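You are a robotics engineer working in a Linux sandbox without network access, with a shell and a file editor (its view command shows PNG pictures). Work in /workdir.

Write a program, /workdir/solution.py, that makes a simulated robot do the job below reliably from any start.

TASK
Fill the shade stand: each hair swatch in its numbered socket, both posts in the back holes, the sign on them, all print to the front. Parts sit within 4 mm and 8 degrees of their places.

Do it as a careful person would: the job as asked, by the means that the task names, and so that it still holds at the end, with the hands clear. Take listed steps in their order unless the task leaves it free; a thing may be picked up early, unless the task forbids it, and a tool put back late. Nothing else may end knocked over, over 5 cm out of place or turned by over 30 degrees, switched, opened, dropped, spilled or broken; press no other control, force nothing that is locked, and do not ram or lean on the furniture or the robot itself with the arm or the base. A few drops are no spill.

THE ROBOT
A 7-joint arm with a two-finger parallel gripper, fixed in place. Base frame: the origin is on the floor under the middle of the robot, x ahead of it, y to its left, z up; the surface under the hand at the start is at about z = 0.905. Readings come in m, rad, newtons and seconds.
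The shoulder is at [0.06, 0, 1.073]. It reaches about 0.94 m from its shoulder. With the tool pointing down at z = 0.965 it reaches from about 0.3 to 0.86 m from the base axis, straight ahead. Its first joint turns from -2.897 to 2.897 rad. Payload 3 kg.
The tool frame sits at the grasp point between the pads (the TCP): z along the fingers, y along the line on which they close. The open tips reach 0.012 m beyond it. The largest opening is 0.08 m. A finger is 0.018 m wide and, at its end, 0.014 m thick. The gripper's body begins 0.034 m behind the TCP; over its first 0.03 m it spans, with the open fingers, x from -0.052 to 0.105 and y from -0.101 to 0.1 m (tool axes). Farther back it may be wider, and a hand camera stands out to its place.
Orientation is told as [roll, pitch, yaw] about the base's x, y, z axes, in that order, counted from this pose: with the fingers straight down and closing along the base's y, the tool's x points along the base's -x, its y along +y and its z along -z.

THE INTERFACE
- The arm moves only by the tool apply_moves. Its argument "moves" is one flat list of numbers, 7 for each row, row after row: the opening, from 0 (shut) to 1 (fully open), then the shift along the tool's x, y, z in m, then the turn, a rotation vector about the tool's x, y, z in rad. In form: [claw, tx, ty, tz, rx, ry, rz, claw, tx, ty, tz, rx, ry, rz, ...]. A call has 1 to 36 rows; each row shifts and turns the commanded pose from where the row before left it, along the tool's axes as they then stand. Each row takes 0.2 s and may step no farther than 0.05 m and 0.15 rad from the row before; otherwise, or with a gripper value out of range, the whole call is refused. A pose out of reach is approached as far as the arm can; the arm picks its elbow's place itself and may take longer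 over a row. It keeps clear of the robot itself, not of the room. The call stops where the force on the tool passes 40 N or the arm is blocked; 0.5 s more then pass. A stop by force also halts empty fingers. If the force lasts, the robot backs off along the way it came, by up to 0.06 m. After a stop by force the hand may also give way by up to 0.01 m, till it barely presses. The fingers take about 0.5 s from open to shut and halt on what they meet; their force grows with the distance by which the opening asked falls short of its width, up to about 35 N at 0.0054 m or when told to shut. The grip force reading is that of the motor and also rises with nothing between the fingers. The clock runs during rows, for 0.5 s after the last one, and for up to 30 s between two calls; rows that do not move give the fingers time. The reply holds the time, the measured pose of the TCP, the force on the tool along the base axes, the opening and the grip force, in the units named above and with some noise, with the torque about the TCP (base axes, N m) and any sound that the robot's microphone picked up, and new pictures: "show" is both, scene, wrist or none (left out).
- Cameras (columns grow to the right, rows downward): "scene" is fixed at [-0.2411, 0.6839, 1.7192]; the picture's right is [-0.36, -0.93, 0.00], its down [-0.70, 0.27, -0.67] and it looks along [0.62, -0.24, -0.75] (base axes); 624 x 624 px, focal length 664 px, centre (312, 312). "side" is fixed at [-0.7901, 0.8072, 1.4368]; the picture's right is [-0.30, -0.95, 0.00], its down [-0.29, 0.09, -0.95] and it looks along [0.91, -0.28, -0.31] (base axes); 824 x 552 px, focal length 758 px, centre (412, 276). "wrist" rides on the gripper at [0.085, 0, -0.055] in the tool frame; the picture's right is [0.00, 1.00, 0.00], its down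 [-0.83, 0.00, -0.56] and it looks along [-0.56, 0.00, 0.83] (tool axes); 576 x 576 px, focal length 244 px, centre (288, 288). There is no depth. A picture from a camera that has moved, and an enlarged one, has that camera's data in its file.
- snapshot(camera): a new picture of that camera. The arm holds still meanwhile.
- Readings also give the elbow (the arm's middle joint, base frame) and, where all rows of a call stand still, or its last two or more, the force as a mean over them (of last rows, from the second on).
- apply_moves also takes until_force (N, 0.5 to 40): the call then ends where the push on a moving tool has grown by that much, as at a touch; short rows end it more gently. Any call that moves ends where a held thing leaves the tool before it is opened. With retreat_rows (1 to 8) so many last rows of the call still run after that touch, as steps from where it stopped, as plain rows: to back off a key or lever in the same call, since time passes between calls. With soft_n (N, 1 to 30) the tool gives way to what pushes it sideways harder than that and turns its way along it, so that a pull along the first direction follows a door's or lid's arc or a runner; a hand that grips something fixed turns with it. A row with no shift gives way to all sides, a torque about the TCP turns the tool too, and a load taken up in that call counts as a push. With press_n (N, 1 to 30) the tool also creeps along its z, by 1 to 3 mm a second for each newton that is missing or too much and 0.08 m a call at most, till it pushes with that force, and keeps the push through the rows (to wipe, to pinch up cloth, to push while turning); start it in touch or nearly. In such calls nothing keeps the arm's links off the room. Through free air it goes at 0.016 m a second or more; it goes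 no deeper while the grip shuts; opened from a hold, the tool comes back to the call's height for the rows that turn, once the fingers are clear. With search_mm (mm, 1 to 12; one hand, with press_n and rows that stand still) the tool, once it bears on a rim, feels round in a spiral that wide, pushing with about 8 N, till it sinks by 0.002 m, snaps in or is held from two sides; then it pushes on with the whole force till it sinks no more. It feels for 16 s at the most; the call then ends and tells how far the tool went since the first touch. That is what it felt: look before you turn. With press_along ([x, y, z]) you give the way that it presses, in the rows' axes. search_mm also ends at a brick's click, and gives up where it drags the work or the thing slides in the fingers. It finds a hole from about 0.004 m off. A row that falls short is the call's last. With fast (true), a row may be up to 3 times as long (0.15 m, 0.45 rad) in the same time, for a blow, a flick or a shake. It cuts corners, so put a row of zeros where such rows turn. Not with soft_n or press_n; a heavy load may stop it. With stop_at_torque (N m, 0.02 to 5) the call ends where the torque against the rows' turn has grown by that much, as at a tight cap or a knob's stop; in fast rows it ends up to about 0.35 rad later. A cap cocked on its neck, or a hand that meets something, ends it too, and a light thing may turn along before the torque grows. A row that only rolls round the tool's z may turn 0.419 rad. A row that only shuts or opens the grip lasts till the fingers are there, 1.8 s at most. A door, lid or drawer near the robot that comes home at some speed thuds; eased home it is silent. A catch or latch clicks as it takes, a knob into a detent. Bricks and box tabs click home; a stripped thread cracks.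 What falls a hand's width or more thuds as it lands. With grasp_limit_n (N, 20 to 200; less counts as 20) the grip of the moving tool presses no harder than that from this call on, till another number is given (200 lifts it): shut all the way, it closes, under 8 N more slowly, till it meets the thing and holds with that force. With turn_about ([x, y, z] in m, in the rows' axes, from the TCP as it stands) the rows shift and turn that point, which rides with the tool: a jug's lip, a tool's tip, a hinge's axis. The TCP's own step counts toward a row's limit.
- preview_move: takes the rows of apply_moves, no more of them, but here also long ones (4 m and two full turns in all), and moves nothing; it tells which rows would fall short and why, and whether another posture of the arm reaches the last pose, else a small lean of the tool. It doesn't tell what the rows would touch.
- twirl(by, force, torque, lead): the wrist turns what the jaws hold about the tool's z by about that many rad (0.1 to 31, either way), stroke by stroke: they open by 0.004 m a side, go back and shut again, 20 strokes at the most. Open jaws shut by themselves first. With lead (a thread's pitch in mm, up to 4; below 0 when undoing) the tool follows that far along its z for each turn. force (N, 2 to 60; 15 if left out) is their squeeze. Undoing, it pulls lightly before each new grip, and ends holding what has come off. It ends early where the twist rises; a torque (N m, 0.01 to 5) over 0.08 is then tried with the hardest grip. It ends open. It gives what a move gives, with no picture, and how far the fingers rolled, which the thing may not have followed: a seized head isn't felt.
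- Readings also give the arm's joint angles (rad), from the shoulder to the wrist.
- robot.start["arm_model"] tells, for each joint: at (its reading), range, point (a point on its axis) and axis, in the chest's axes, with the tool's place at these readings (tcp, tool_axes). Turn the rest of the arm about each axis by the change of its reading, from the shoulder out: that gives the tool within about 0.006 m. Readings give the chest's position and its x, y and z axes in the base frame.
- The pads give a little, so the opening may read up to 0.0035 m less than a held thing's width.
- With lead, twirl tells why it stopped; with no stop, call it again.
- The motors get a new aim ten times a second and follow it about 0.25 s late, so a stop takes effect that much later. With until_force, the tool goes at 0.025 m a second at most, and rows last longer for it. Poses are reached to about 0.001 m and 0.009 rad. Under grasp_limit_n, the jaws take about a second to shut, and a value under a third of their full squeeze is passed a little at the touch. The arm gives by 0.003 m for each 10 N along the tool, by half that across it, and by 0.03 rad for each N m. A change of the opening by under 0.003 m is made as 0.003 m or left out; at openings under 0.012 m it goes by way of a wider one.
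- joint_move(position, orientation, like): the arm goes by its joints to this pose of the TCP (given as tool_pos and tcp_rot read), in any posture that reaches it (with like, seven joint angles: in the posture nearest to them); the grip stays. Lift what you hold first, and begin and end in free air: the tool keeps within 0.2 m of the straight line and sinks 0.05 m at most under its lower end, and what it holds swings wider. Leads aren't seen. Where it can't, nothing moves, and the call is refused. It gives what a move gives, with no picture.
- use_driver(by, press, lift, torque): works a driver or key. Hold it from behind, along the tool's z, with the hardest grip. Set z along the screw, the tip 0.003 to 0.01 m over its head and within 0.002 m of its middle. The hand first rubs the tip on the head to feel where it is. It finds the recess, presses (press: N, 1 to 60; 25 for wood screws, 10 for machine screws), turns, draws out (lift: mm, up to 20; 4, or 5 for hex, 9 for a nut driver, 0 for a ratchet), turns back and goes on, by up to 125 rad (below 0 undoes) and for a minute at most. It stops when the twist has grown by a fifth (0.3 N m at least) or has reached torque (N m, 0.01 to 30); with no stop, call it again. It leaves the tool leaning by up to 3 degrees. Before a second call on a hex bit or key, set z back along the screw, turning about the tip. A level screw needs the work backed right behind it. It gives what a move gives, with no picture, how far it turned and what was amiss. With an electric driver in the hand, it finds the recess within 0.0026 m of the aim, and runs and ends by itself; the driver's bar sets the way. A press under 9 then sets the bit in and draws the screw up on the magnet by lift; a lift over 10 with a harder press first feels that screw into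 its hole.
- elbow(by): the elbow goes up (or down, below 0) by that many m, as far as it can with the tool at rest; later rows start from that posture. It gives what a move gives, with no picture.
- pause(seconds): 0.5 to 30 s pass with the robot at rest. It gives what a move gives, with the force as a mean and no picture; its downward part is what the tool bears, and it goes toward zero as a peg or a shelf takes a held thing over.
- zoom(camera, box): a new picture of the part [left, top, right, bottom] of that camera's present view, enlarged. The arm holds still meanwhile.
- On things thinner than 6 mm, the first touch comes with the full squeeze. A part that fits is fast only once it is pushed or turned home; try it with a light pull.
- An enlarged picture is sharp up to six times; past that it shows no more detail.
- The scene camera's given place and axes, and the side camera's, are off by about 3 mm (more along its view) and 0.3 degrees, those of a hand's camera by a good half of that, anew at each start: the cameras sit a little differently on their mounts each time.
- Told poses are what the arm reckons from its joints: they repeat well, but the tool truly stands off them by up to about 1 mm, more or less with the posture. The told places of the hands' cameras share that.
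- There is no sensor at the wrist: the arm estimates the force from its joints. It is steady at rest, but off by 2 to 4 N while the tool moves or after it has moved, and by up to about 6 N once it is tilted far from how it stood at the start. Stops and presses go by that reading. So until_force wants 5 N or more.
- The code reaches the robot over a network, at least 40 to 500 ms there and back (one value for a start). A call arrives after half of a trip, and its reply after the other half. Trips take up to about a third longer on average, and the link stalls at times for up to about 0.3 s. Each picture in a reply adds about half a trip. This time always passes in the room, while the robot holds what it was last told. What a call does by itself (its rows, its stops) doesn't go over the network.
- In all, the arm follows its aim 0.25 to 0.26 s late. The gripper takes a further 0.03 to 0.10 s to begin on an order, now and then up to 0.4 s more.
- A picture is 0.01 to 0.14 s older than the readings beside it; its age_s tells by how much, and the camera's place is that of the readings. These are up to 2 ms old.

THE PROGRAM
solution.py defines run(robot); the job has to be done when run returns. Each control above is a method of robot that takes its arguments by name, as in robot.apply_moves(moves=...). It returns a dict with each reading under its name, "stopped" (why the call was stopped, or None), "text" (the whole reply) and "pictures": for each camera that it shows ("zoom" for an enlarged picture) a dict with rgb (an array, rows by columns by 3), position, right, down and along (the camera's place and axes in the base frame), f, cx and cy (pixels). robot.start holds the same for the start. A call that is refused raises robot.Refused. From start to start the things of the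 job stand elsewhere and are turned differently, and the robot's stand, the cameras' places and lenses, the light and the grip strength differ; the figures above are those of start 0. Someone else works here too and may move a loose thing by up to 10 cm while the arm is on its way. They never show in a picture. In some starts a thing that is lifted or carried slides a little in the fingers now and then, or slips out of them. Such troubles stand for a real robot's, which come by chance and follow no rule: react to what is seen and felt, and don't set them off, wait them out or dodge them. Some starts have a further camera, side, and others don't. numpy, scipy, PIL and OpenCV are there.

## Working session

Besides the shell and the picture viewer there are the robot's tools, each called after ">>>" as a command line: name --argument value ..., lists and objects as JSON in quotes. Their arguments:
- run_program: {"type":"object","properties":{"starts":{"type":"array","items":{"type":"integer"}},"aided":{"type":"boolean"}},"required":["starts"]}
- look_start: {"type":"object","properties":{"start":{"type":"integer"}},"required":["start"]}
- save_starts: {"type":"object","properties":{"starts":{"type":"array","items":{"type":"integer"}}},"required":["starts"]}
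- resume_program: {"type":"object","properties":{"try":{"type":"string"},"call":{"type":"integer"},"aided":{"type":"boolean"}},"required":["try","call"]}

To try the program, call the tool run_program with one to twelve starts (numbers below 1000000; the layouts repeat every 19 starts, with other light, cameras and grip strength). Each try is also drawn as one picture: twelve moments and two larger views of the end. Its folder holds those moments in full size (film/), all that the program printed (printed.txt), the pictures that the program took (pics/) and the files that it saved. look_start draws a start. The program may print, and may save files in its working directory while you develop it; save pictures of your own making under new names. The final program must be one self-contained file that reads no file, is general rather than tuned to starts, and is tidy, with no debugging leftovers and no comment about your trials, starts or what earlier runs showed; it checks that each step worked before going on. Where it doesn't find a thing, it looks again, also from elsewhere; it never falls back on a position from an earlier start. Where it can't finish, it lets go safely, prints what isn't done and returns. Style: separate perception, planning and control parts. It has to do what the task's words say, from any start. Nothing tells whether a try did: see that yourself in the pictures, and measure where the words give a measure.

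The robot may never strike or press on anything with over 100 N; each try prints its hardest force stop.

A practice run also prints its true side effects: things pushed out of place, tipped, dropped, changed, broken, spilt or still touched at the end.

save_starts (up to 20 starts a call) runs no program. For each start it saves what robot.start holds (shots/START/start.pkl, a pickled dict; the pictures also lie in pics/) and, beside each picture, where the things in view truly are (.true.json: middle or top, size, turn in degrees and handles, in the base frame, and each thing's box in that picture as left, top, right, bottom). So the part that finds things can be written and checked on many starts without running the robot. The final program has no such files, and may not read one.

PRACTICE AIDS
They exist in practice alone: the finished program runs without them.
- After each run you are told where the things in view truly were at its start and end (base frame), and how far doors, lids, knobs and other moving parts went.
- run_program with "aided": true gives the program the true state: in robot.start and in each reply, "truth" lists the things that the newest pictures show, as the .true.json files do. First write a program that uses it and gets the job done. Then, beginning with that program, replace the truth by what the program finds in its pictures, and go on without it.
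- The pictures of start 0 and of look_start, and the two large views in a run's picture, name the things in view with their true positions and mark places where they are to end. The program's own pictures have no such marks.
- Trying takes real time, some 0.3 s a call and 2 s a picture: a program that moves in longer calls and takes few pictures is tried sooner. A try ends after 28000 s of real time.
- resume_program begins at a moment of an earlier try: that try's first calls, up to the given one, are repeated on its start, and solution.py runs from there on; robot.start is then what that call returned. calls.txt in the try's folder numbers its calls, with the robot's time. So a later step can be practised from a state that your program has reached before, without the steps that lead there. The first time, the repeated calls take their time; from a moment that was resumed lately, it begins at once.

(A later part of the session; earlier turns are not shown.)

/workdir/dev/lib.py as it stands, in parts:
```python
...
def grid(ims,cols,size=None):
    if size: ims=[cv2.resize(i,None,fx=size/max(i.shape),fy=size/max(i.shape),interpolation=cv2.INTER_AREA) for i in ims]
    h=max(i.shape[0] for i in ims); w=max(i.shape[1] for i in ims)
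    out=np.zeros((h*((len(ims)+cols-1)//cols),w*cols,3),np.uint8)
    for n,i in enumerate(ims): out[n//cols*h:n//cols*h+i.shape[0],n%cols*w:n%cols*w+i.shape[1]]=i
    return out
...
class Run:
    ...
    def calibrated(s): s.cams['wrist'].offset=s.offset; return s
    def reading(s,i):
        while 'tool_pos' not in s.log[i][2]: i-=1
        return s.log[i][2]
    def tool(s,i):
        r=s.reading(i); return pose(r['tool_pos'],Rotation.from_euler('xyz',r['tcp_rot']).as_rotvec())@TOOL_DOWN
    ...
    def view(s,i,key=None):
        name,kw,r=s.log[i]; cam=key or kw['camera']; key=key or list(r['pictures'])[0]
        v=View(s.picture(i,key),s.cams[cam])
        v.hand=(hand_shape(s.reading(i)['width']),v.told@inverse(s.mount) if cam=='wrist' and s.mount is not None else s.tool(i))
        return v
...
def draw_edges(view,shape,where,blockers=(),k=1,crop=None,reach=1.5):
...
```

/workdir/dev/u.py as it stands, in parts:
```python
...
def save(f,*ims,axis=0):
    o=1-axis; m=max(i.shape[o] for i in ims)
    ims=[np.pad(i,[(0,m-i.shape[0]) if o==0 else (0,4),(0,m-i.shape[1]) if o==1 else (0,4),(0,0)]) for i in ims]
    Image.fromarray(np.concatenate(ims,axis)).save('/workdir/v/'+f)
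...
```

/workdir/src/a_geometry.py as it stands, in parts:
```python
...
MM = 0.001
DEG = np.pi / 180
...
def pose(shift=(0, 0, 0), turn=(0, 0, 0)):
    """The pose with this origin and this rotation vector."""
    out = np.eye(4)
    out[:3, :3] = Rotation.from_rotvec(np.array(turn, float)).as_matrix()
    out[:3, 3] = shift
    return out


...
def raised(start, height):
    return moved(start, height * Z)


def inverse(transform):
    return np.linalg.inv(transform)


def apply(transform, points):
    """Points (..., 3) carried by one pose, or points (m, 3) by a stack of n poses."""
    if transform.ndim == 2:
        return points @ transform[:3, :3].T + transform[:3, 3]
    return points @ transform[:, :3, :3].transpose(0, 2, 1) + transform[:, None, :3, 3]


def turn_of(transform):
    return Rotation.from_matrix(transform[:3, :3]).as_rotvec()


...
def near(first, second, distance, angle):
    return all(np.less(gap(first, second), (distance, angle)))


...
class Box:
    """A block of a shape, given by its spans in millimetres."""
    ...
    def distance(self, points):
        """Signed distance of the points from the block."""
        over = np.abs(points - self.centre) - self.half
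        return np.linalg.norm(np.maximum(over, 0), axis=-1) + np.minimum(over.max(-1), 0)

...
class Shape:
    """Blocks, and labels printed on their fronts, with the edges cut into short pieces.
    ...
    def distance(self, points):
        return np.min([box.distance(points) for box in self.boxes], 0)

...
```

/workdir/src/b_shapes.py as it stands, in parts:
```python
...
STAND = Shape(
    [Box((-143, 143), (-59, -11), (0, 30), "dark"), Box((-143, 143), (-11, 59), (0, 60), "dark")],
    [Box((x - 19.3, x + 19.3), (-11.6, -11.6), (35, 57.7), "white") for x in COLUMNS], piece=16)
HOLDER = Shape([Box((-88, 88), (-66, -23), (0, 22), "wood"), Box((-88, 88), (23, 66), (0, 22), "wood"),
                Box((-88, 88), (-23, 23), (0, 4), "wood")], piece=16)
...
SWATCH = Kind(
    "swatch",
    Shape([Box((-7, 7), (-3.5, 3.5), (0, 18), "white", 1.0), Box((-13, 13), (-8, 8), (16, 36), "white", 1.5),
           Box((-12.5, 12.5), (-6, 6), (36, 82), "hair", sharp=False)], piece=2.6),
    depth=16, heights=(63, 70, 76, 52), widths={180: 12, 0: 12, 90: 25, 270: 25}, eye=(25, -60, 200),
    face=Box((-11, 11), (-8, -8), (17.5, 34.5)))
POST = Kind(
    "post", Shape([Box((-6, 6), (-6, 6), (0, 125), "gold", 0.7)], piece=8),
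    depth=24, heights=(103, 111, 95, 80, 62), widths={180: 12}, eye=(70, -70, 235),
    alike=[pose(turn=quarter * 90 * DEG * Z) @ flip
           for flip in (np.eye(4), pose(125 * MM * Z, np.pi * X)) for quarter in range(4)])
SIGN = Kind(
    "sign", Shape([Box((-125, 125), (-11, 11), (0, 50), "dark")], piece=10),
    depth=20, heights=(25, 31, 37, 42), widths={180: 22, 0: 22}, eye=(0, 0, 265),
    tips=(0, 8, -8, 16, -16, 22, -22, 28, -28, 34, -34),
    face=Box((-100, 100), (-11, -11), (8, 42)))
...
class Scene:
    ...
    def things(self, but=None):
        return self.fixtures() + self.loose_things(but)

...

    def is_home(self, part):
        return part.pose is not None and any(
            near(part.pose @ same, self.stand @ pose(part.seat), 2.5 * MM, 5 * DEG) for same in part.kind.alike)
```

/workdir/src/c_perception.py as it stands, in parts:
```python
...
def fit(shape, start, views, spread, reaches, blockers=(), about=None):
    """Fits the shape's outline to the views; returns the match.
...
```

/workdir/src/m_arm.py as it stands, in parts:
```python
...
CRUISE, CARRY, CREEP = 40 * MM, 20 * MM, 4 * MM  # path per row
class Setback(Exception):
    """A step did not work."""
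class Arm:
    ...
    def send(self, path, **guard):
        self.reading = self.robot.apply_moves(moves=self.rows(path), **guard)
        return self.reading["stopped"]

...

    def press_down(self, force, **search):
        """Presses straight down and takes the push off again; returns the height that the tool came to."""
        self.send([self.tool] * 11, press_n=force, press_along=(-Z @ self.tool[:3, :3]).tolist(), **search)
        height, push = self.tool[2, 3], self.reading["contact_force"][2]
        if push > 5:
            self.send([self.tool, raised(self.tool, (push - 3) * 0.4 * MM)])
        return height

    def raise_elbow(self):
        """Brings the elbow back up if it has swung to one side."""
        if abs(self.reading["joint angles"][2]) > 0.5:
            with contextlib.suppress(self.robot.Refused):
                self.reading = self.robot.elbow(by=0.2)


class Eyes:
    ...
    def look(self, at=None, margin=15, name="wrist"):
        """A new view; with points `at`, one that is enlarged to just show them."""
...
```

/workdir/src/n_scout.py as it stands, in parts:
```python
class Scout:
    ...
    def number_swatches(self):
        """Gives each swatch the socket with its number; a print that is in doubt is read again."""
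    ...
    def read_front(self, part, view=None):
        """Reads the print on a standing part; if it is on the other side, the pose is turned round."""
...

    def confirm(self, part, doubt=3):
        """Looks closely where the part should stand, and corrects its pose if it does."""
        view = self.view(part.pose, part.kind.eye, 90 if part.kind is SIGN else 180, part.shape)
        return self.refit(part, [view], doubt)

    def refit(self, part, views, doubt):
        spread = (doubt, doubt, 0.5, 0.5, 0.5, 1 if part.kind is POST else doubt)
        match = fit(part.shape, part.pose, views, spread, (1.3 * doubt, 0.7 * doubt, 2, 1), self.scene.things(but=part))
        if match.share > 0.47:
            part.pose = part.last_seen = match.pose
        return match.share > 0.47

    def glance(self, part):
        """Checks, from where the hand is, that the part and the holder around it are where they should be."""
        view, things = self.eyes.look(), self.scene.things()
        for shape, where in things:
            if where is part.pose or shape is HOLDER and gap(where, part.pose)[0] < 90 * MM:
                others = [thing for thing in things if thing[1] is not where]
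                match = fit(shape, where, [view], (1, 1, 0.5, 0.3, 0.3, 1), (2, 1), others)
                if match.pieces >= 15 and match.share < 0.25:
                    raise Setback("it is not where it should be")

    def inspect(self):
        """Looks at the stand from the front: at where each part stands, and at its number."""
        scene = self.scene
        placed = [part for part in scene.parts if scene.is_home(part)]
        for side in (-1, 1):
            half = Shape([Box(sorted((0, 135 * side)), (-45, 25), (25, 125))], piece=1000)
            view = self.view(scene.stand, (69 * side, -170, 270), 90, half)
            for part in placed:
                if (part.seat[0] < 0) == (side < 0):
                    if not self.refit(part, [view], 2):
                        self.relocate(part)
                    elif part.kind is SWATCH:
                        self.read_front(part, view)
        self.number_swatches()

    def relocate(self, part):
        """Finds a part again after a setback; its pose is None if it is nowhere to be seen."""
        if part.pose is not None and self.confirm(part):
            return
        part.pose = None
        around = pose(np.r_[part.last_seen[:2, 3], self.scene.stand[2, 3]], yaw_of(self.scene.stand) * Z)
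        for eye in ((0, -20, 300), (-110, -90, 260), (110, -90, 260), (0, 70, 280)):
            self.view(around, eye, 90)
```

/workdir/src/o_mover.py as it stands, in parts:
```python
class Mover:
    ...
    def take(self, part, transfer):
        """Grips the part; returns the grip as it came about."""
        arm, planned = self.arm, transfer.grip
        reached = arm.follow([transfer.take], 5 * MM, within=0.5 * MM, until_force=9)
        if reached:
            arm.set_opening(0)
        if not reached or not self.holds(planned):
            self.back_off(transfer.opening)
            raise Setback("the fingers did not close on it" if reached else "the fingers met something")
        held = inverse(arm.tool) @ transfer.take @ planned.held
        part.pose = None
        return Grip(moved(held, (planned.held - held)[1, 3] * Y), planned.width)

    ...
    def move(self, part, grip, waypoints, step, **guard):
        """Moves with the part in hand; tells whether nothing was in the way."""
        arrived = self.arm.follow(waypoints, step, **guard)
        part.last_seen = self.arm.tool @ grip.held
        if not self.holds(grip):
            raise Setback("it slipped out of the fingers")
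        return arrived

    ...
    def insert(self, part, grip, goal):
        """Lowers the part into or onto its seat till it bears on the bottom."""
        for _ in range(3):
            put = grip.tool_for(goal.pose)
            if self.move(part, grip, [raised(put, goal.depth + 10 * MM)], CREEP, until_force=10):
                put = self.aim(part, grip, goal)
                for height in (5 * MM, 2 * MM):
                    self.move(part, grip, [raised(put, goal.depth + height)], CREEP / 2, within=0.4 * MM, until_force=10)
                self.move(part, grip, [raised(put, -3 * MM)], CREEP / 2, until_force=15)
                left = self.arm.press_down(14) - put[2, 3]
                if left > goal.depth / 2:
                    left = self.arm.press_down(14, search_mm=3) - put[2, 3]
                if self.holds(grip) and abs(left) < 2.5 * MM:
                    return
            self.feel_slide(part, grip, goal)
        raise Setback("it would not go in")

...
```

>>> run_program --starts '[0,3,12,14]' --aided true

```text
start 0: the program ran to its end; ended at 1018 s after 597 calls; force stops 0; side effects: none; picture: runs/011_start0/film.png
truly, at the start (base frame, m): black hair swatch middle [0.605, 0.218, 0.952], turned -45.0 degrees; brown hair swatch middle [0.186, 0.662, 0.952], turned -31.0 degrees; red hair swatch middle [0.637, 0.313, 0.952], turned -45.0 degrees; orange hair swatch middle [0.194, 0.762, 0.952], turned -31.0 degrees; gold hair swatch middle [0.11, 0.707, 0.952], turned -31.0 degrees; cream hair swatch middle [0.574, 0.249, 0.952], turned -45.0 degrees; grey hair swatch middle [0.232, 0.74, 0.952], turned -31.0 degrees; pink hair swatch middle [0.636, 0.187, 0.952], turned -45.0 degrees; purple hair swatch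 middle [0.224, 0.64, 0.952], turned -31.0 degrees; blue hair swatch middle [0.543, 0.28, 0.952], turned -45.0 degrees; teal hair swatch middle [0.668, 0.282, 0.952], turned -45.0 degrees; green hair swatch middle [0.148, 0.685, 0.952], turned -31.0 degrees; gold sign post middle [0.156, 0.785, 0.972], turned -31.0 degrees; gold sign post middle [0.7, 0.251, 0.972], turned -45.0 degrees; black shade sign middle [0.319, 0.477, 0.93], turned -40.0 degrees; wooden swatch holder middle [0.621, 0.266, 0.916], turned -45.0 degrees
truly, at the end (base frame, m): black hair swatch middle [0.339, 0.572, 0.96], turned -45.0 degrees; brown hair swatch middle [0.371, 0.54, 0.96], turned -45.0 degrees; red hair swatch middle [0.404, 0.507, 0.96], turned -46.0 degrees; orange hair swatch middle [0.436, 0.475, 0.96], turned -45.0 degrees; gold hair swatch middle [0.469, 0.442, 0.96], turned -45.0 degrees; cream hair swatch middle [0.501, 0.41, 0.96], turned -45.0 degrees; grey hair swatch middle [0.372, 0.605, 0.99], turned -45.0 degrees; pink hair swatch middle [0.405, 0.573, 0.99], turned -46.0 degrees; purple hair swatch middle [0.437, 0.54, 0.99], turned -46.0 degrees; blue hair swatch middle [0.469, 0.508, 0.99], turned -45.0 degrees; teal hair swatch middle [0.502, 0.475, 0.99], turned -45.0 degrees; green hair swatch middle [0.534, 0.443, 0.99], turned -45.0 degrees; gold sign post middle [0.408, 0.62, 1.003], turned -45.0 degrees; gold sign post middle [0.549, 0.478, 1.003], turned 135.0 degrees; black shade sign middle [0.319, 0.477, 0.93], turned -40.0 degrees; wooden swatch holder middle [0.621, 0.266, 0.916], turned -45.0 degrees
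swatch 2: it is not where it should be; looking again.
Not done: left post is not in its place; sign is not in its place.
cpu 45.2 calls 599

start 3: the program ran to its end; ended at 936 s after 584 calls; force stops 0; side effects: none; picture: runs/011_start3/film.png
truly, at the start (base frame, m): black hair swatch middle [0.554, 0.197, 0.952], turned -40.0 degrees; brown hair swatch middle [0.152, 0.583, 0.952], turned -38.0 degrees; red hair swatch middle [0.577, 0.294, 0.952], turned -40.0 degrees; orange hair swatch middle [0.172, 0.681, 0.952], turned -38.0 degrees; gold hair swatch middle [0.082, 0.637, 0.952], turned -38.0 degrees; cream hair swatch middle [0.52, 0.225, 0.952], turned -40.0 degrees; grey hair swatch middle [0.207, 0.654, 0.952], turned -38.0 degrees; pink hair swatch middle [0.587, 0.169, 0.952], turned -40.0 degrees; purple hair swatch middle [0.186, 0.556, 0.952], turned -38.0 degrees; blue hair swatch middle [0.486, 0.253, 0.952], turned -40.0 degrees; teal hair swatch middle [0.611, 0.266, 0.952], turned -40.0 degrees; green hair swatch middle [0.117, 0.61, 0.952], turned -38.0 degrees; gold sign post middle [0.138, 0.708, 0.972], turned -38.0 degrees; gold sign post middle [0.645, 0.238, 0.972], turned -40.0 degrees; black shade sign middle [0.34, 0.359, 0.93], turned -41.0 degrees; black shade stand middle [0.409, 0.48, 0.935], turned -45.0 degrees
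truly, at the end (base frame, m): black hair swatch middle [0.304, 0.537, 0.96], turned -45.0 degrees; brown hair swatch middle [0.335, 0.504, 0.96], turned -45.0 degrees; red hair swatch middle [0.369, 0.472, 0.96], turned -45.0 degrees; orange hair swatch middle [0.401, 0.44, 0.96], turned -45.0 degrees; gold hair swatch middle [0.433, 0.407, 0.96], turned -45.0 degrees; cream hair swatch middle [0.465, 0.374, 0.96], turned -45.0 degrees; grey hair swatch middle [0.336, 0.57, 0.99], turned -45.0 degrees; pink hair swatch middle [0.369, 0.538, 0.99], turned -45.0 degrees; purple hair swatch middle [0.401, 0.505, 0.99], turned -44.0 degrees; blue hair swatch middle [0.434, 0.473, 0.99], turned -45.0 degrees; teal hair swatch middle [0.466, 0.44, 0.99], turned -45.0 degrees; green hair swatch middle [0.499, 0.407, 0.99], turned -45.0 degrees; gold sign post middle [0.372, 0.585, 1.003], turned 45.0 degrees; gold sign post middle [0.514, 0.443, 1.003], turned 45.0 degrees; black shade sign middle [0.34, 0.359, 0.93], turned -41.0 degrees; black shade stand middle [0.409, 0.48, 0.935], turned -45.0 degrees
Not done: left post is not in its place; sign is not in its place.
cpu 37.7 calls 586

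start 12: the program ran to its end; ended at 897 s after 652 calls; force stops 0; side effects: none; picture: runs/011_start12/film.png
truly, at the start (base frame, m): black hair swatch middle [0.529, 0.161, 0.952], turned -28.0 degrees; brown hair swatch middle [0.139, 0.591, 0.952], turned -34.0 degrees; red hair swatch middle [0.532, 0.261, 0.952], turned -28.0 degrees; orange hair swatch middle [0.153, 0.691, 0.952], turned -34.0 degrees; gold hair swatch middle [0.066, 0.64, 0.952], turned -34.0 degrees; cream hair swatch middle [0.49, 0.182, 0.952], turned -28.0 degrees; grey hair swatch middle [0.19, 0.666, 0.952], turned -34.0 degrees; pink hair swatch middle [0.568, 0.141, 0.952], turned -28.0 degrees; purple hair swatch middle [0.176, 0.567, 0.952], turned -34.0 degrees; blue hair swatch middle [0.451, 0.202, 0.952], turned -28.0 degrees; teal hair swatch middle [0.571, 0.241, 0.952], turned -28.0 degrees; green hair swatch middle [0.103, 0.616, 0.952], turned -34.0 degrees; gold sign post middle [0.116, 0.715, 0.972], turned -34.0 degrees; gold sign post middle [0.61, 0.221, 0.972], turned -28.0 degrees; black shade sign middle [0.315, 0.349, 0.93], turned -34.0 degrees; wooden swatch holder middle [0.146, 0.641, 0.916], turned -34.0 degrees
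truly, at the end (base frame, m): black hair swatch middle [0.268, 0.501, 0.96], turned -45.0 degrees; brown hair swatch middle [0.3, 0.469, 0.96], turned -45.0 degrees; red hair swatch middle [0.333, 0.436, 0.96], turned -45.0 degrees; orange hair swatch middle [0.366, 0.404, 0.96], turned -45.0 degrees; gold hair swatch middle [0.398, 0.372, 0.96], turned -45.0 degrees; cream hair swatch middle [0.43, 0.339, 0.96], turned -45.0 degrees; grey hair swatch middle [0.301, 0.535, 0.99], turned -45.0 degrees; pink hair swatch middle [0.334, 0.502, 0.99], turned -45.0 degrees; purple hair swatch middle [0.366, 0.469, 0.99], turned -45.0 degrees; blue hair swatch middle [0.398, 0.437, 0.99], turned -45.0 degrees; teal hair swatch middle [0.431, 0.404, 0.99], turned -45.0 degrees; green hair swatch middle [0.463, 0.372, 0.99], turned -45.0 degrees; gold sign post middle [0.337, 0.549, 1.003], turned 45.0 degrees; gold sign post middle [0.478, 0.407, 1.003], turned 135.0 degrees; black shade sign middle [0.408, 0.479, 1.071], turned -45.0 degrees; wooden swatch holder middle [0.146, 0.641, 0.916], turned -34.0 degrees
Not done: left post is not in its place; right post is not in its place.
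cpu 66.8 calls 654

start 14: the program ran to its end; ended at 799 s after 563 calls; force stops 0; side effects: none; picture: runs/011_start14/film.png
truly, at the start (base frame, m): black hair swatch middle [0.613, 0.289, 0.952], turned -58.0 degrees; brown hair swatch middle [0.122, 0.695, 0.952], turned -58.0 degrees; red hair swatch middle [0.666, 0.374, 0.952], turned -58.0 degrees; orange hair swatch middle [0.175, 0.78, 0.952], turned -58.0 degrees; gold hair swatch middle [0.076, 0.77, 0.952], turned -58.0 degrees; cream hair swatch middle [0.59, 0.326, 0.952], turned -58.0 degrees; grey hair swatch middle [0.198, 0.743, 0.952], turned -58.0 degrees; pink hair swatch middle [0.636, 0.252, 0.952], turned -58.0 degrees; purple hair swatch middle [0.145, 0.658, 0.952], turned -58.0 degrees; blue hair swatch middle [0.567, 0.364, 0.952], turned -58.0 degrees; teal hair swatch middle [0.689, 0.337, 0.952], turned -58.0 degrees; green hair swatch middle [0.099, 0.733, 0.952], turned -58.0 degrees; gold sign post middle [0.152, 0.817, 0.972], turned -58.0 degrees; gold sign post middle [0.713, 0.299, 0.972], turned -58.0 degrees; black shade sign middle [0.33, 0.473, 0.93], turned -35.0 degrees; black shade stand middle [0.409, 0.551, 0.935], turned -45.0 degrees
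truly, at the end (base frame, m): black hair swatch middle [0.303, 0.608, 0.96], turned -45.0 degrees; brown hair swatch middle [0.336, 0.575, 0.96], turned -45.0 degrees; red hair swatch middle [0.368, 0.543, 0.96], turned -45.0 degrees; orange hair swatch middle [0.401, 0.51, 0.96], turned -46.0 degrees; gold hair swatch middle [0.433, 0.477, 0.96], turned -45.0 degrees; cream hair swatch middle [0.465, 0.445, 0.96], turned -45.0 degrees; grey hair swatch middle [0.337, 0.641, 0.99], turned -45.0 degrees; pink hair swatch middle [0.369, 0.608, 0.99], turned -45.0 degrees; purple hair swatch middle [0.402, 0.576, 0.99], turned -45.0 degrees; blue hair swatch middle [0.434, 0.544, 0.99], turned -45.0 degrees; teal hair swatch middle [0.466, 0.511, 0.99], turned -45.0 degrees; green hair swatch middle [0.499, 0.478, 0.99], turned -45.0 degrees; gold sign post middle [0.372, 0.655, 1.003], turned -45.0 degrees; gold sign post middle [0.514, 0.514, 1.003], turned 45.0 degrees; black shade sign middle [0.443, 0.585, 1.071], turned -45.0 degrees; black shade stand middle [0.409, 0.551, 0.935], turned -45.0 degrees
left post: it is not where it should be; looking again.
Not done: left post is not in its place; right post is not in its place.
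cpu 67.1 calls 565
```

```bash
cd /workdir/dev; cat > k34.py <<'E'
from lib import *
for d in sorted(glob.glob('/workdir/runs/'+sys.argv[1])):
    R=Run(d); st=R.stand; print(d)
    for i,(name,kw,r) in enumerate(R.log):
        for n in r['notes']:
            if n[0]=='fit' and n[2][3] in('post','sign') and ('inspect' in R.log[i-1][2]['who'] or n[1]=='glance'):
                D=inverse(n[2][0])@n[2][1]; print('  ',i-1,n[2][3],'/'.join(R.log[i-1][2]['who'][2:-1]),(D[:3,3]/MM).round(1),(turn_of(D)/DEG).round(1),round(n[2][2],2),n[2][5])
            if n[0]=='calibrate': print('  cal',n[2][2:])
E
python k34.py '011_start[31]*' | head -90
```

```text
/workdir/runs/011_start12
  cal (0.7505376344086021, 0.4222222222222222)
   313 post bring/glance [-0.2 -1.5  0. ] [-0.4 -0.  -0.3] 0.96 27
   334 post bring/glance [-0.2  0.5  0. ] [0. 0. 0.] 0.97 29
   393 post bring/glance [ 1.   0.3 -0.1] [ 0.  -0.2  0.3] 1.0 27
   415 post bring/glance [-0.3 -0.2 -0.2] [0.  0.  0.1] 1.0 29
   455 post bring/glance [ 0.8 -0.2 -0. ] [ 0.  -0.3  0.1] 0.96 27
   477 post bring/glance [-0.5  0.2  0.1] [ 0.2 -0.1  0.1] 0.85 27
   483 post bring/glance [ 0.3 -0.9 -0.2] [-0.2  0.  -0.1] 1.0 27
   504 post bring/glance [-0.   0.3  0.1] [ 0.1 -0.  -0. ] 0.96 27
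   507 post view [-2.9 -0.3  0. ] [-0.1  1.1  0. ] 0.8 10
   510 post view [ 2.5 -0.1  0. ] [-0.1 -1.2 -0.1] 0.6 15
   516 post bring/glance [-0.3 -0.4 -0.1] [ 0.1  0.  -0. ] 0.81 27
   538 post bring/glance [-0.5  0.7  0.1] [ 0.3 -0.1  0.2] 0.81 27
   541 post view [-2.1 -0.2  0. ] [-0.1  1.   0. ] 0.8 10
   544 post view [0.  0.1 0. ] [ 0.  -0.1 -0. ] 0.6 15
   550 post bring/glance [ 0.1  0.  -0.2] [ 0.   0.2 -0.1] 0.96 25
   568 post bring/glance [-0.3  0.1  0.1] [ 0.1 -0.1 -0. ] 1.0 27
   571 post view [-0.3 -0.   0. ] [-0.   0.1  0. ] 0.8 10
   574 post view [2.1 0.  0. ] [-0.1 -1.2 -0.2] 0.6 15
   580 sign bring/glance [-0.3  0.  -0.1] [0.1 0.1 0.1] 1.0 45
   602 sign bring/glance [-0.2 -0.7 -0.2] [ 0.  -0.  -0.1] 1.0 36
   605 post view [0.1 0.8 0. ] [-0.   0.3  0.5] 0.91 11
   608 post view [0.6 0.6 0. ] [-0.  -0.5 -0.4] 0.82 11
   608 sign view [ 0.4 -4.3 -0.4] [-0.  -0.3  2.8] 0.5 9
   614 sign bring/glance [-0.7  0.2  0. ] [-0.   0.2 -0. ] 1.0 37
   637 sign bring/glance [-0.3  0.4 -0.3] [-0.   0.  -0.1] 1.0 37
   640 post view [-0.3  0.3  0. ] [0.  0.  0.2] 0.91 11
   643 sign view [-0.   1.5  0.1] [ 0.  0. -0.] 0.9 9
   649 sign view [ 0.  -0.1 -0. ] [-0. -0.  0.] 0.9 9
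/workdir/runs/011_start14
  cal (0.7510822510822511, 0.6829268292682927)
   307 post bring/glance [ 0.5  0.3 -0.4] [0.1 0.  0. ] 0.21 29
   316 post bring/glance [-0.6 -1.7  0.4] [-0.4 -0.1 -0.3] 1.0 27
   336 post bring/glance [-0.4  0.3 -0.5] [ 0.1 -0.   0. ] 1.0 29
   398 post bring/glance [ 0.6  0.1 -0.1] [ 0.  -0.3  0. ] 0.89 27
   417 post bring/glance [-0.3 -0.8 -0.3] [ 0.   0.  -0.1] 0.93 29
   458 post bring/glance [-0.1 -0.4 -0.2] [-0.1  0.   0. ] 0.93 27
   481 post bring/glance [ 0.5  0.3 -0.3] [ 0.1  0.  -0. ] 1.0 27
   487 post bring/glance [-0.2 -1.1 -0.1] [-0.2 -0.  -0.2] 0.93 27
   509 post bring/glance [0.2 0.4 0.3] [ 0.1 -0.   0. ] 0.96 27
   512 post view [-2.4  0.6  0. ] [-0.1  1.2  0.6] 0.73 11
   515 post view [1.6 0.2 0. ] [-0.1 -1.1 -0.2] 0.69 16
   521 sign bring/glance [-0.2 -1.2 -0.3] [0.1 0.1 0.1] 1.0 47
   543 sign bring/glance [-0.5  0.4 -0.2] [-0.   0.1 -0.1] 1.0 37
   546 post view [0.2 0.3 0. ] [-0.   0.3  0.2] 0.82 11
   549 post view [ 0.5  1.7 -0. ] [-0.1 -0.3 -1.2] 0.91 11
   549 sign view [0.  1.  0.1] [ 0.  -0.   0.1] 0.9 9
   552 post view [-0.2  0.3  0. ] [0.  0.1 0.2] 0.82 11
   555 sign view [-0.  0.  0.] [ 0.   0.  -0.1] 0.9 9
   561 sign view [-0.   0.3  0. ] [ 0.   0.  -0.2] 0.9 9
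/workdir/runs/011_start3
  cal (0.7995735607675906, 0.675)
   310 post bring/glance [-0.5 -1.7  0. ] [-0.4 -0.  -0.4] 0.96 27
   330 post bring/glance [-0.1  1.1  0.1] [-0.  -0.   0.1] 0.93 29
   395 post bring/glance [ 1.1  0.8 -0.1] [-0.  -0.1  0. ] 1.0 27
   418 post bring/glance [-0.3  0.1 -0.3] [-0.1  0.  -0. ] 1.0 29
   458 post bring/glance [ 1.2  0.1 -0.1] [ 0.  -0.2  0.1] 1.0 27
   480 post bring/glance [ 0.   0.5 -0.1] [ 0.2 -0.   0.1] 0.81 27
   486 post bring/glance [-0.5 -1.2 -0.1] [-0.2 -0.  -0.2] 0.96 27
   509 post bring/glance [0.4 0.6 0.2] [ 0.1 -0.   0.1] 0.96 27
   512 post view [-2.1  1.6  0. ] [-0.1  1.2  1.3] 0.8 15
   515 post view [ 1.8 -0.2  0. ] [-0.  -0.1 -0. ] 0.8 10
   521 post bring/glance [ 0.8 -0.6 -0.3] [ 0.2  0.1 -0.1] 0.7 27
   543 post bring/glance [ 0.1  0.7 -0.1] [ 0.1 -0.   0. ] 0.7 27
   546 post view [-2.5  1.8  0. ] [-0.2  1.4  1.5] 0.8 15
   549 post view [ 0. -0. -0.] [-0. -0.  0.] 0.8 10
   555 post bring/glance [ 0.  -0.6 -0.1] [-0.  -0.  -0.2] 0.7 27
   576 post bring/glance [-0.2 -0.2 -0.1] [-0.3 -0.  -0.1] 0.63 27
   579 post view [-2.6  1.7  0. ] [-0.2  1.4  1.4] 0.8 15
   582 post view [-0.  0. -0.] [-0. -0.  0.] 0.8 10
```

```bash
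cd /workdir/dev; cat > gl.py <<'E'
"""gl.py GLOB : glance statistics and pictures of the lowest"""
from lib import *
rows=[]
for d in sorted(glob.glob('/workdir/runs/'+sys.argv[1])):
    R=Run(d).calibrated()
    for i,(name,kw,r) in enumerate(R.log):
        for n in r['notes']:
            if n[0]=='fit' and n[1]==sys.argv[2] and n[2][5]>=int(sys.argv[3]): rows.append((n[2][2],n[2][3],n[2][5],R,i-1,n[2][1]))
for k in ('holder','swatch','post','sign'):
    s=[r[0] for r in rows if r[1]==k]
    if s: print(k,len(s),np.percentile(s,[0,2,10,50,90]).round(2))
rows.sort(key=lambda r:r[0]); ims=[]
for sh,k,n,R,i,W in rows[:6]:
    while i not in R.shots: i-=1
    im=draw_edges(R.view(i),dict(swatch=SWATCH.shape,post=POST.shape,sign=SIGN.shape,holder=HOLDER,stand=STAND)[k],W)
    cv2.putText(im,f'{R.d[-7:]} {i} {k} {sh:.2f} {n}',(5,25),0,0.8,(255,255,0),2); ims.append(im)
save('a.png',grid(ims,3,500))
E
python gl.py '011*' glance 15
cat > insx.py <<'E'
"""insx.py GLOB: insertion statistics"""
from lib import *
for d in sorted(glob.glob('/workdir/runs/'+sys.argv[1])):
    R=Run(d); c=collections.Counter(); out=[]
    for i,(name,kw,r) in enumerate(R.log):
        w=[x for x in r['who'] if x not in('send','follow','look','<genexpr>','move','run','complete','step','bring')]
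        c['/'.join(w[:3])+':'+name[:5]]+=1
        if 'search_mm' in kw: out.append(f'S{i}')
        if 'feel_slide' in w and 'until_force' in kw: out.append(f'F{i}')
        if name=='elbow': out.append(f'E{i}')
    print(d[-10:],' '.join(out))
print(c.most_common(14))
E
python insx.py '011*'
```

```text
holder 70 [0.61 0.86 0.89 0.96 1.  ]
swatch 76 [0.15 0.49 0.67 0.88 1.  ]
post 45 [0.21 0.58 0.7  0.96 1.  ]
sign 6 [1. 1. 1. 1. 1.]
011_start0 E47 E92 S257 E330
11_start12 E37 E41 E66 E289 E319 E346
11_start14 
011_start3 E63 E122 S573
[('put/insert:apply', 166), ('put/release/back_off:apply', 52), ('take:apply', 48), ('put/insert/press_down:apply', 37), ('glance:snaps', 36), ('put:apply', 36), ('confirm/view/go:apply', 21), ('confirm/view/go:previ', 18), ('confirm/view:zoom', 18), ('approach/go/can_follow:previ', 18), ('approach/go:apply', 18), ('take/set_opening:apply', 18), ('put/insert/aim:zoom', 18), ('survey/find_stand/measure_stand:previ', 8)]
```

View /workdir/v/a.png

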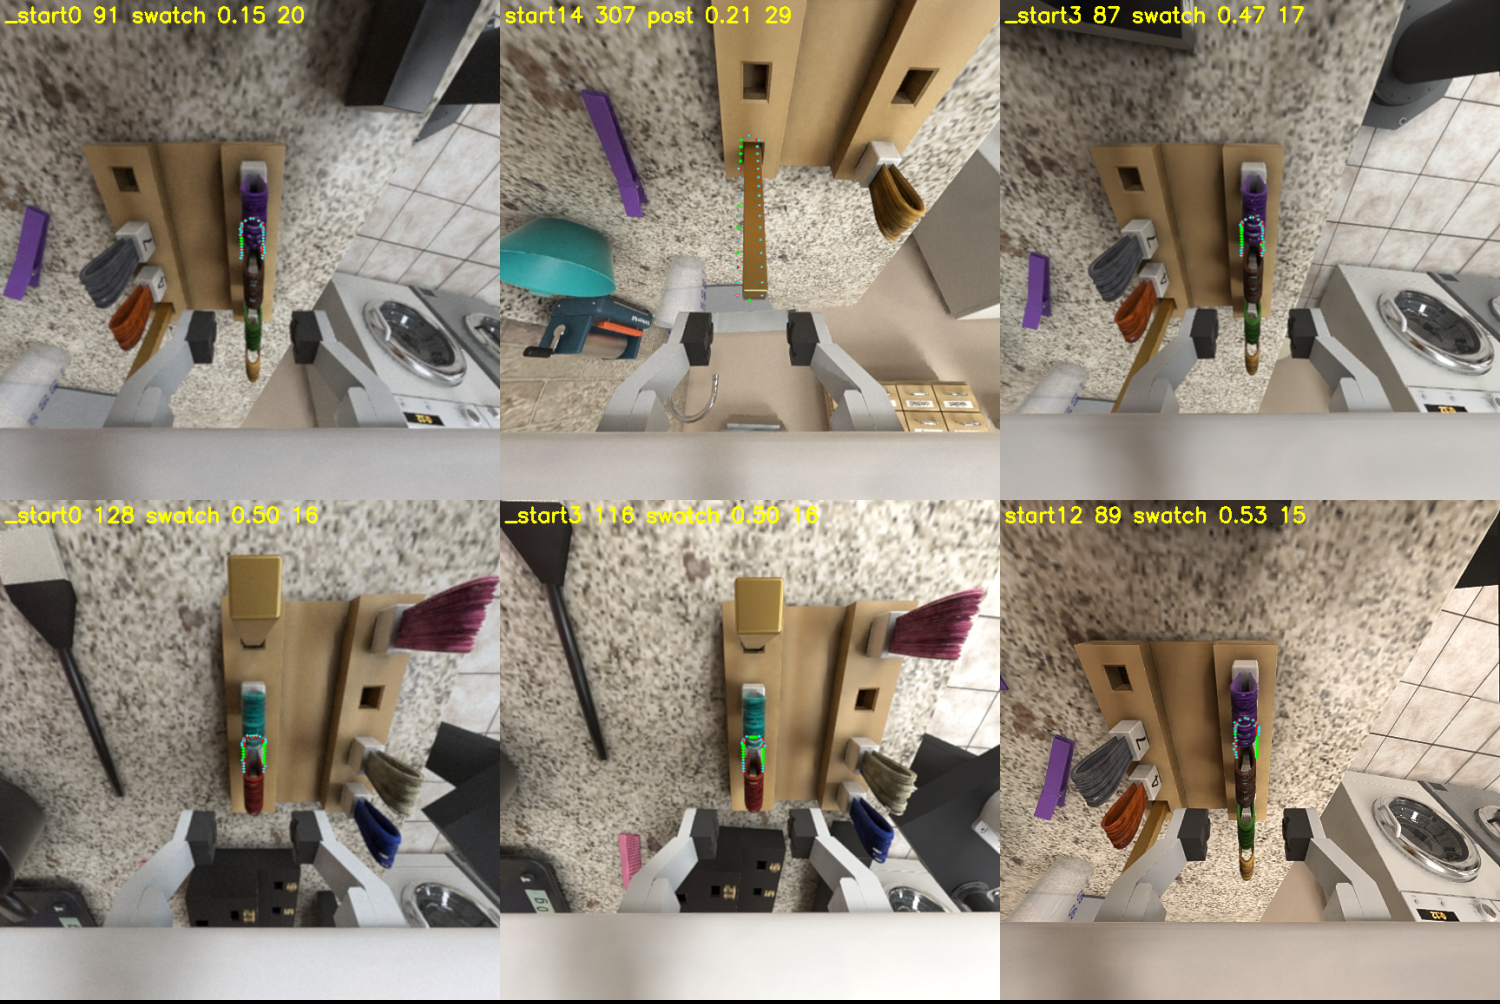

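```bash
cd /workdir/dev; cat > k35.py <<'E'
from lib import *
for d in sorted(glob.glob('/workdir/runs/011*')):
    R=Run(d)
    for i,(name,kw,r) in enumerate(R.log):
        if name=='elbow': print(d[-8:],i,np.round(R.reading(i-1)['joint angles'],2),'->',np.round(r['joint angles'],2),(R.tool(i)-R.tool(i-1))[:3,3].round(4),r['stopped'])
E
python k35.py; python tl.py 011_start0 244 260;  python tl.py 011_start3 562 576
```

```text
1_start0 47 [ 0.99  0.33  0.52  1.65 -0.17  1.21  0.52] -> [ 0.99  0.33  0.52  1.64 -0.18  1.21  0.52] [0.    0.001 0.   ] None
1_start0 92 [ 0.96  0.48  0.51  1.6  -0.26  1.14 -1.07] -> [ 1.33  0.43  0.06  1.6  -0.03  1.12 -1.2 ] [-0.001  0.     0.001] None
1_start0 330 [ 1.16  0.69  0.56  0.98 -0.54  1.25 -2.55] -> [ 1.29  0.65  0.32  0.99 -0.37  1.22 -2.6 ] [-0.001  0.     0.   ] None
_start12 37 [ 0.98 -0.1  -0.5   1.98 -0.05  1.24 -0.59] -> [ 0.98 -0.1  -0.5   1.98 -0.05  1.24 -0.59] [-0. -0.  0.] None
_start12 41 [ 0.92 -0.36 -0.57  2.37 -0.22  1.09 -0.61] -> [ 0.64 -0.32 -0.31  2.37 -0.11  1.08 -0.7 ] [ 0.  0. -0.] None
_start12 66 [ 1.12 -0.25 -0.74  2.19 -0.18  1.14 -2.18] -> [ 1.12 -0.25 -0.74  2.19 -0.19  1.14 -2.18] [0. 0. 0.] None
_start12 289 [ 1.03  0.2   0.52  1.68 -0.1   1.29 -0.99] -> [ 1.03  0.2   0.52  1.68 -0.1   1.29 -0.99] [ 0.  0. -0.] None
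_start12 319 [ 1.2   0.64  0.52  0.95 -0.3   1.6  -0.96] -> [ 1.2   0.64  0.52  0.95 -0.3   1.6  -0.96] [ 0.  0. -0.] None
_start12 346 [ 0.94  0.33  0.72  1.63 -0.23  1.27 -0.84] -> [ 1.45  0.26  0.13  1.63 -0.04  1.25 -0.96] [-0.     0.001  0.   ] None
1_start3 63 [ 1.07 -0.09 -0.67  2.08 -0.07  1.13 -2.01] -> [ 1.07 -0.09 -0.67  2.08 -0.07  1.13 -2.01] [ 0.  0. -0.] None
1_start3 122 [ 1.12  0.12 -0.58  1.94 -0.11  1.04 -1.84] -> [ 1.12  0.12 -0.58  1.94 -0.11  1.04 -1.84] [0. 0. 0.] None
244 complete/step/put/move 13  [-243.4  -69.6  196.3] lean 0 w 10.9 F 2 
245 complete/step/put/move 12  [-23.7  13.6 198.2] lean 0 w 10.9 F 1 
246 complete/step/put/insert/move 17 {'until_force': 10} [-23.6  11.6 133. ] lean 0 w 10.9 F 2 
247 complete/step/put/insert/aim zoom
      fit aim [-0.2 -0.3  1.2] [-0.3  0.  -0.3] 1.0 at [-23.6  11.   70.8]
248 complete/step/put/insert/move 3 {'until_force': 10} [-23.2  12.3 127.8] lean 0 w 10.9 F 2 
249 complete/step/put/insert/move 1 {'until_force': 10} [-23.1  12.5 126.9] lean 1 w 10.9 F 1 
250 complete/step/put/insert/move 1 {'until_force': 10} [-23.   12.4 126.9] lean 1 w 10.9 F 1 
251 complete/step/put/insert/move 2 {'until_force': 10} [-22.7  11.3 124.8] lean 0 w 10.9 F 2 
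252 complete/step/put/insert/move 1 {'until_force': 10} [-23.2  12.1 123.7] lean 1 w 10.9 F 1 
253 complete/step/put/insert/move 1 {'until_force': 10} [-23.2  12.3 124.8] lean 1 w 10.9 F 2 
254 complete/step/put/insert/move 11 {'until_force': 15} [-23.4  12.3 121.1] lean 0 w 10.9 F 0 stopped in row 7: the force on the tool changed by as much as was asked; the commanded pose now lies
255 complete/step/put/insert/press_down 10 {'press_n': 14} [-22.8  13.2 120.9] lean 1 w 10.9 F 14 
256 complete/step/put/insert/press_down 1  [-23.2  12.9 116.7] lean 0 w 10.9 F 2 
257 complete/step/put/insert/press_down 10 {'press_n': 14, 'search_mm': 3} [-22.7  14.5 107.1] lean 1 w 10.9 F 5 
258 complete/step/put/release/back_off/set_opening 1  [-22.9  14.4 107.1] lean 1 w 35.8 F 1 
259 complete/step/put/release/back_off 5  [-21.3  14.1 144.7] lean 0 w 35.8 F 2 
260 complete/step/put/release/back_off 1  [-22.6  14.2 149.3] lean 1 w 35.8 F 2 
562 complete/step/put/insert/move 8 {'until_force': 10} [-100.    48.2  179.7] lean 1 w 11.9 F 1 
563 complete/step/put/insert/aim zoom
      fit aim [-2.2 -0.5  0.3] [-0.9  0.7  0. ] 0.81 at [-102.2   46.8   69.9]
564 complete/step/put/insert/move 3 {'until_force': 10} [-99.   46.8 175.8] lean 1 w 11.9 F 0 
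565 complete/step/put/insert/move 1 {'until_force': 10} [-98.9  46.8 174.1] lean 1 w 11.9 F 1 
566 complete/step/put/insert/move 1 {'until_force': 10} [-99.8  47.2 175.2] lean 1 w 11.9 F 1 
567 complete/step/put/insert/move 2 {'until_force': 10} [-99.1  45.8 171.6] lean 1 w 11.9 F 2 
568 complete/step/put/insert/move 1 {'until_force': 10} [-99.2  46.5 171.7] lean 1 w 11.9 F 2 
569 complete/step/put/insert/move 1 {'until_force': 10} [-99.3  46.5 171.6] lean 1 w 11.9 F 1 
570 complete/step/put/insert/move 15 {'until_force': 15} [-99.9  47.3 169. ] lean 1 w 11.9 F 1 stopped in row 8: the force on the tool changed by as much as was asked; the commanded pose now lies
571 complete/step/put/insert/press_down 10 {'press_n': 14} [-99.7  47.3 169. ] lean 1 w 11.9 F 14 
572 complete/step/put/insert/press_down 1  [-99.8  47.4 169. ] lean 1 w 11.9 F 6 
573 complete/step/put/insert/press_down 10 {'press_n': 14, 'search_mm': 3} [-103.1   46.3  145. ] lean 2 w 11.9 F 1 stopped in row 10: it sank and bears again, or is held from two sides; the commanded pose is now the
574 complete/step/put/release/back_off/set_opening 1  [-103.    46.3  145. ] lean 2 w 36.0 F 2 
575 complete/step/put/release/back_off 5  [-103.2   46.3  186.8] lean 2 w 36.0 F 1 
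576 complete/step/glance snapshot
```

```bash
cd /workdir; cat > dev/ed.py <<'E'
def sub(f,a,b,n=1):
    f='/workdir/src/'+f if not f.startswith('/') else f
    s=open(f).read(); assert s.count(a)>=1,(f,a); open(f,'w').write(s.replace(a,b) if n==0 else s.replace(a,b,n))
def cut(f,a,b,new):
    f='/workdir/src/'+f if not f.startswith('/') else f
    s=open(f).read(); i=s.index(a); j=s.index(b,i+1) if b else len(s); open(f,'w').write(s[:i]+new+s[j:])
E
cd dev; python - <<'E'
from ed import *
cut('b_shapes.py','    def is_home',None,'''    def is_home(self, part):
        middle = pose(part.shape.centre)
        return part.pose is not None and any(
            near(part.pose @ same @ middle, self.stand @ pose(part.seat) @ middle, 3 * MM, 6 * DEG)
            for same in part.kind.alike)

    def holder_of(self, part):
        return next((holder for holder in self.holders if HOLDER.distance(apply(inverse(holder), part.pose[:3, 3])) < 0
                     and part.pose[2, 2] > 0.99), None)

''')
cut('m_arm.py','    def press_down','    def raise_elbow','''    def press_down(self, force, **search):
        """Presses straight down and takes the push off again; returns the lowest height that the tool came to."""
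        self.send([self.tool] * 11, press_n=force, press_along=(-Z @ self.tool[:3, :3]).tolist(), **search)
        height, push = self.tool[2, 3], self.reading["contact_force"][2]
        if push > 5:
            self.send([self.tool, raised(self.tool, (push - 3) * 0.4 * MM)])
        return min(height, self.tool[2, 3])

''')
sub('m_arm.py','[2]) > 0.5','[2]) > 0.6')
sub('o_mover.py','''                for height in (5 * MM, 2 * MM):
                    self.move(part, grip, [raised(put, goal.depth + height)], CREEP / 2, within=0.4 * MM, until_force=10)
''','''                self.move(part, grip, [raised(put, goal.depth + 3 * MM)], CREEP / 2, within=0.7 * MM, until_force=10)
''')
sub('o_mover.py','within=0.5 * MM, until_force=9','within=0.8 * MM, until_force=9')
cut('n_scout.py','    def confirm(','    def relocate','''    def confirm(self, part, doubt=3):
        """Looks closely where the part should stand, and corrects its pose if it does."""
        view = self.view(part.pose, part.kind.eye, 90 if part.kind is SIGN else 180, part.shape)
        match = self.match(part, [view], doubt if part.kind is SIGN else 0.5)
        if match.share > 0.47:
            part.pose = part.last_seen = match.pose
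        return match.share > 0.47

    def match(self, part, views, doubt):
        return fit(part.shape, part.pose, views, (doubt, doubt, 0.4, 0.4, 0.4, doubt),
                   (1 + 1.2 * doubt, 1 + 0.6 * doubt, 1.5, 1), self.scene.things(but=part))

    def glance(self, part):
        """Checks, from where the hand is, that the part or the holder around it is where it should be."""
        holder = self.scene.holder_of(part)
        shape, where = (part.shape, part.pose) if holder is None else (HOLDER, holder)
        others = [thing for thing in self.scene.things() if thing[1] is not where]
        match = fit(shape, where, [self.eyes.look()], (1, 1, 0.5, 0.3, 0.3, 1), (2, 1), others)
        if match.pieces >= 15 and match.share < 0.3:
            raise Setback("it is not where it should be")

    def inspect(self):
        """Looks at the stand from the front: at where each part stands, and at its number."""
        scene = self.scene
        placed = [part for part in scene.parts if scene.is_home(part)]
        for side in (-1, 1):
            half = Shape([Box(sorted((0, 135 * side)), (-45, 55), (25, 145))], piece=1000)
            view = self.view(scene.stand, (69 * side, -170, 270), 90, half)
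            for part in placed:
                if (part.seat[0] < 0) == (side < 0):
                    if part.kind is SIGN or self.match(part, [view], 0.7).share < 0.47:
                        self.relocate(part)
                    elif part.kind is SWATCH:
                        self.read_front(part, view)
        self.number_swatches()

''')
E
cd ..; dev/build.sh dev/hook.py
```

```text
1518 solution.py
```

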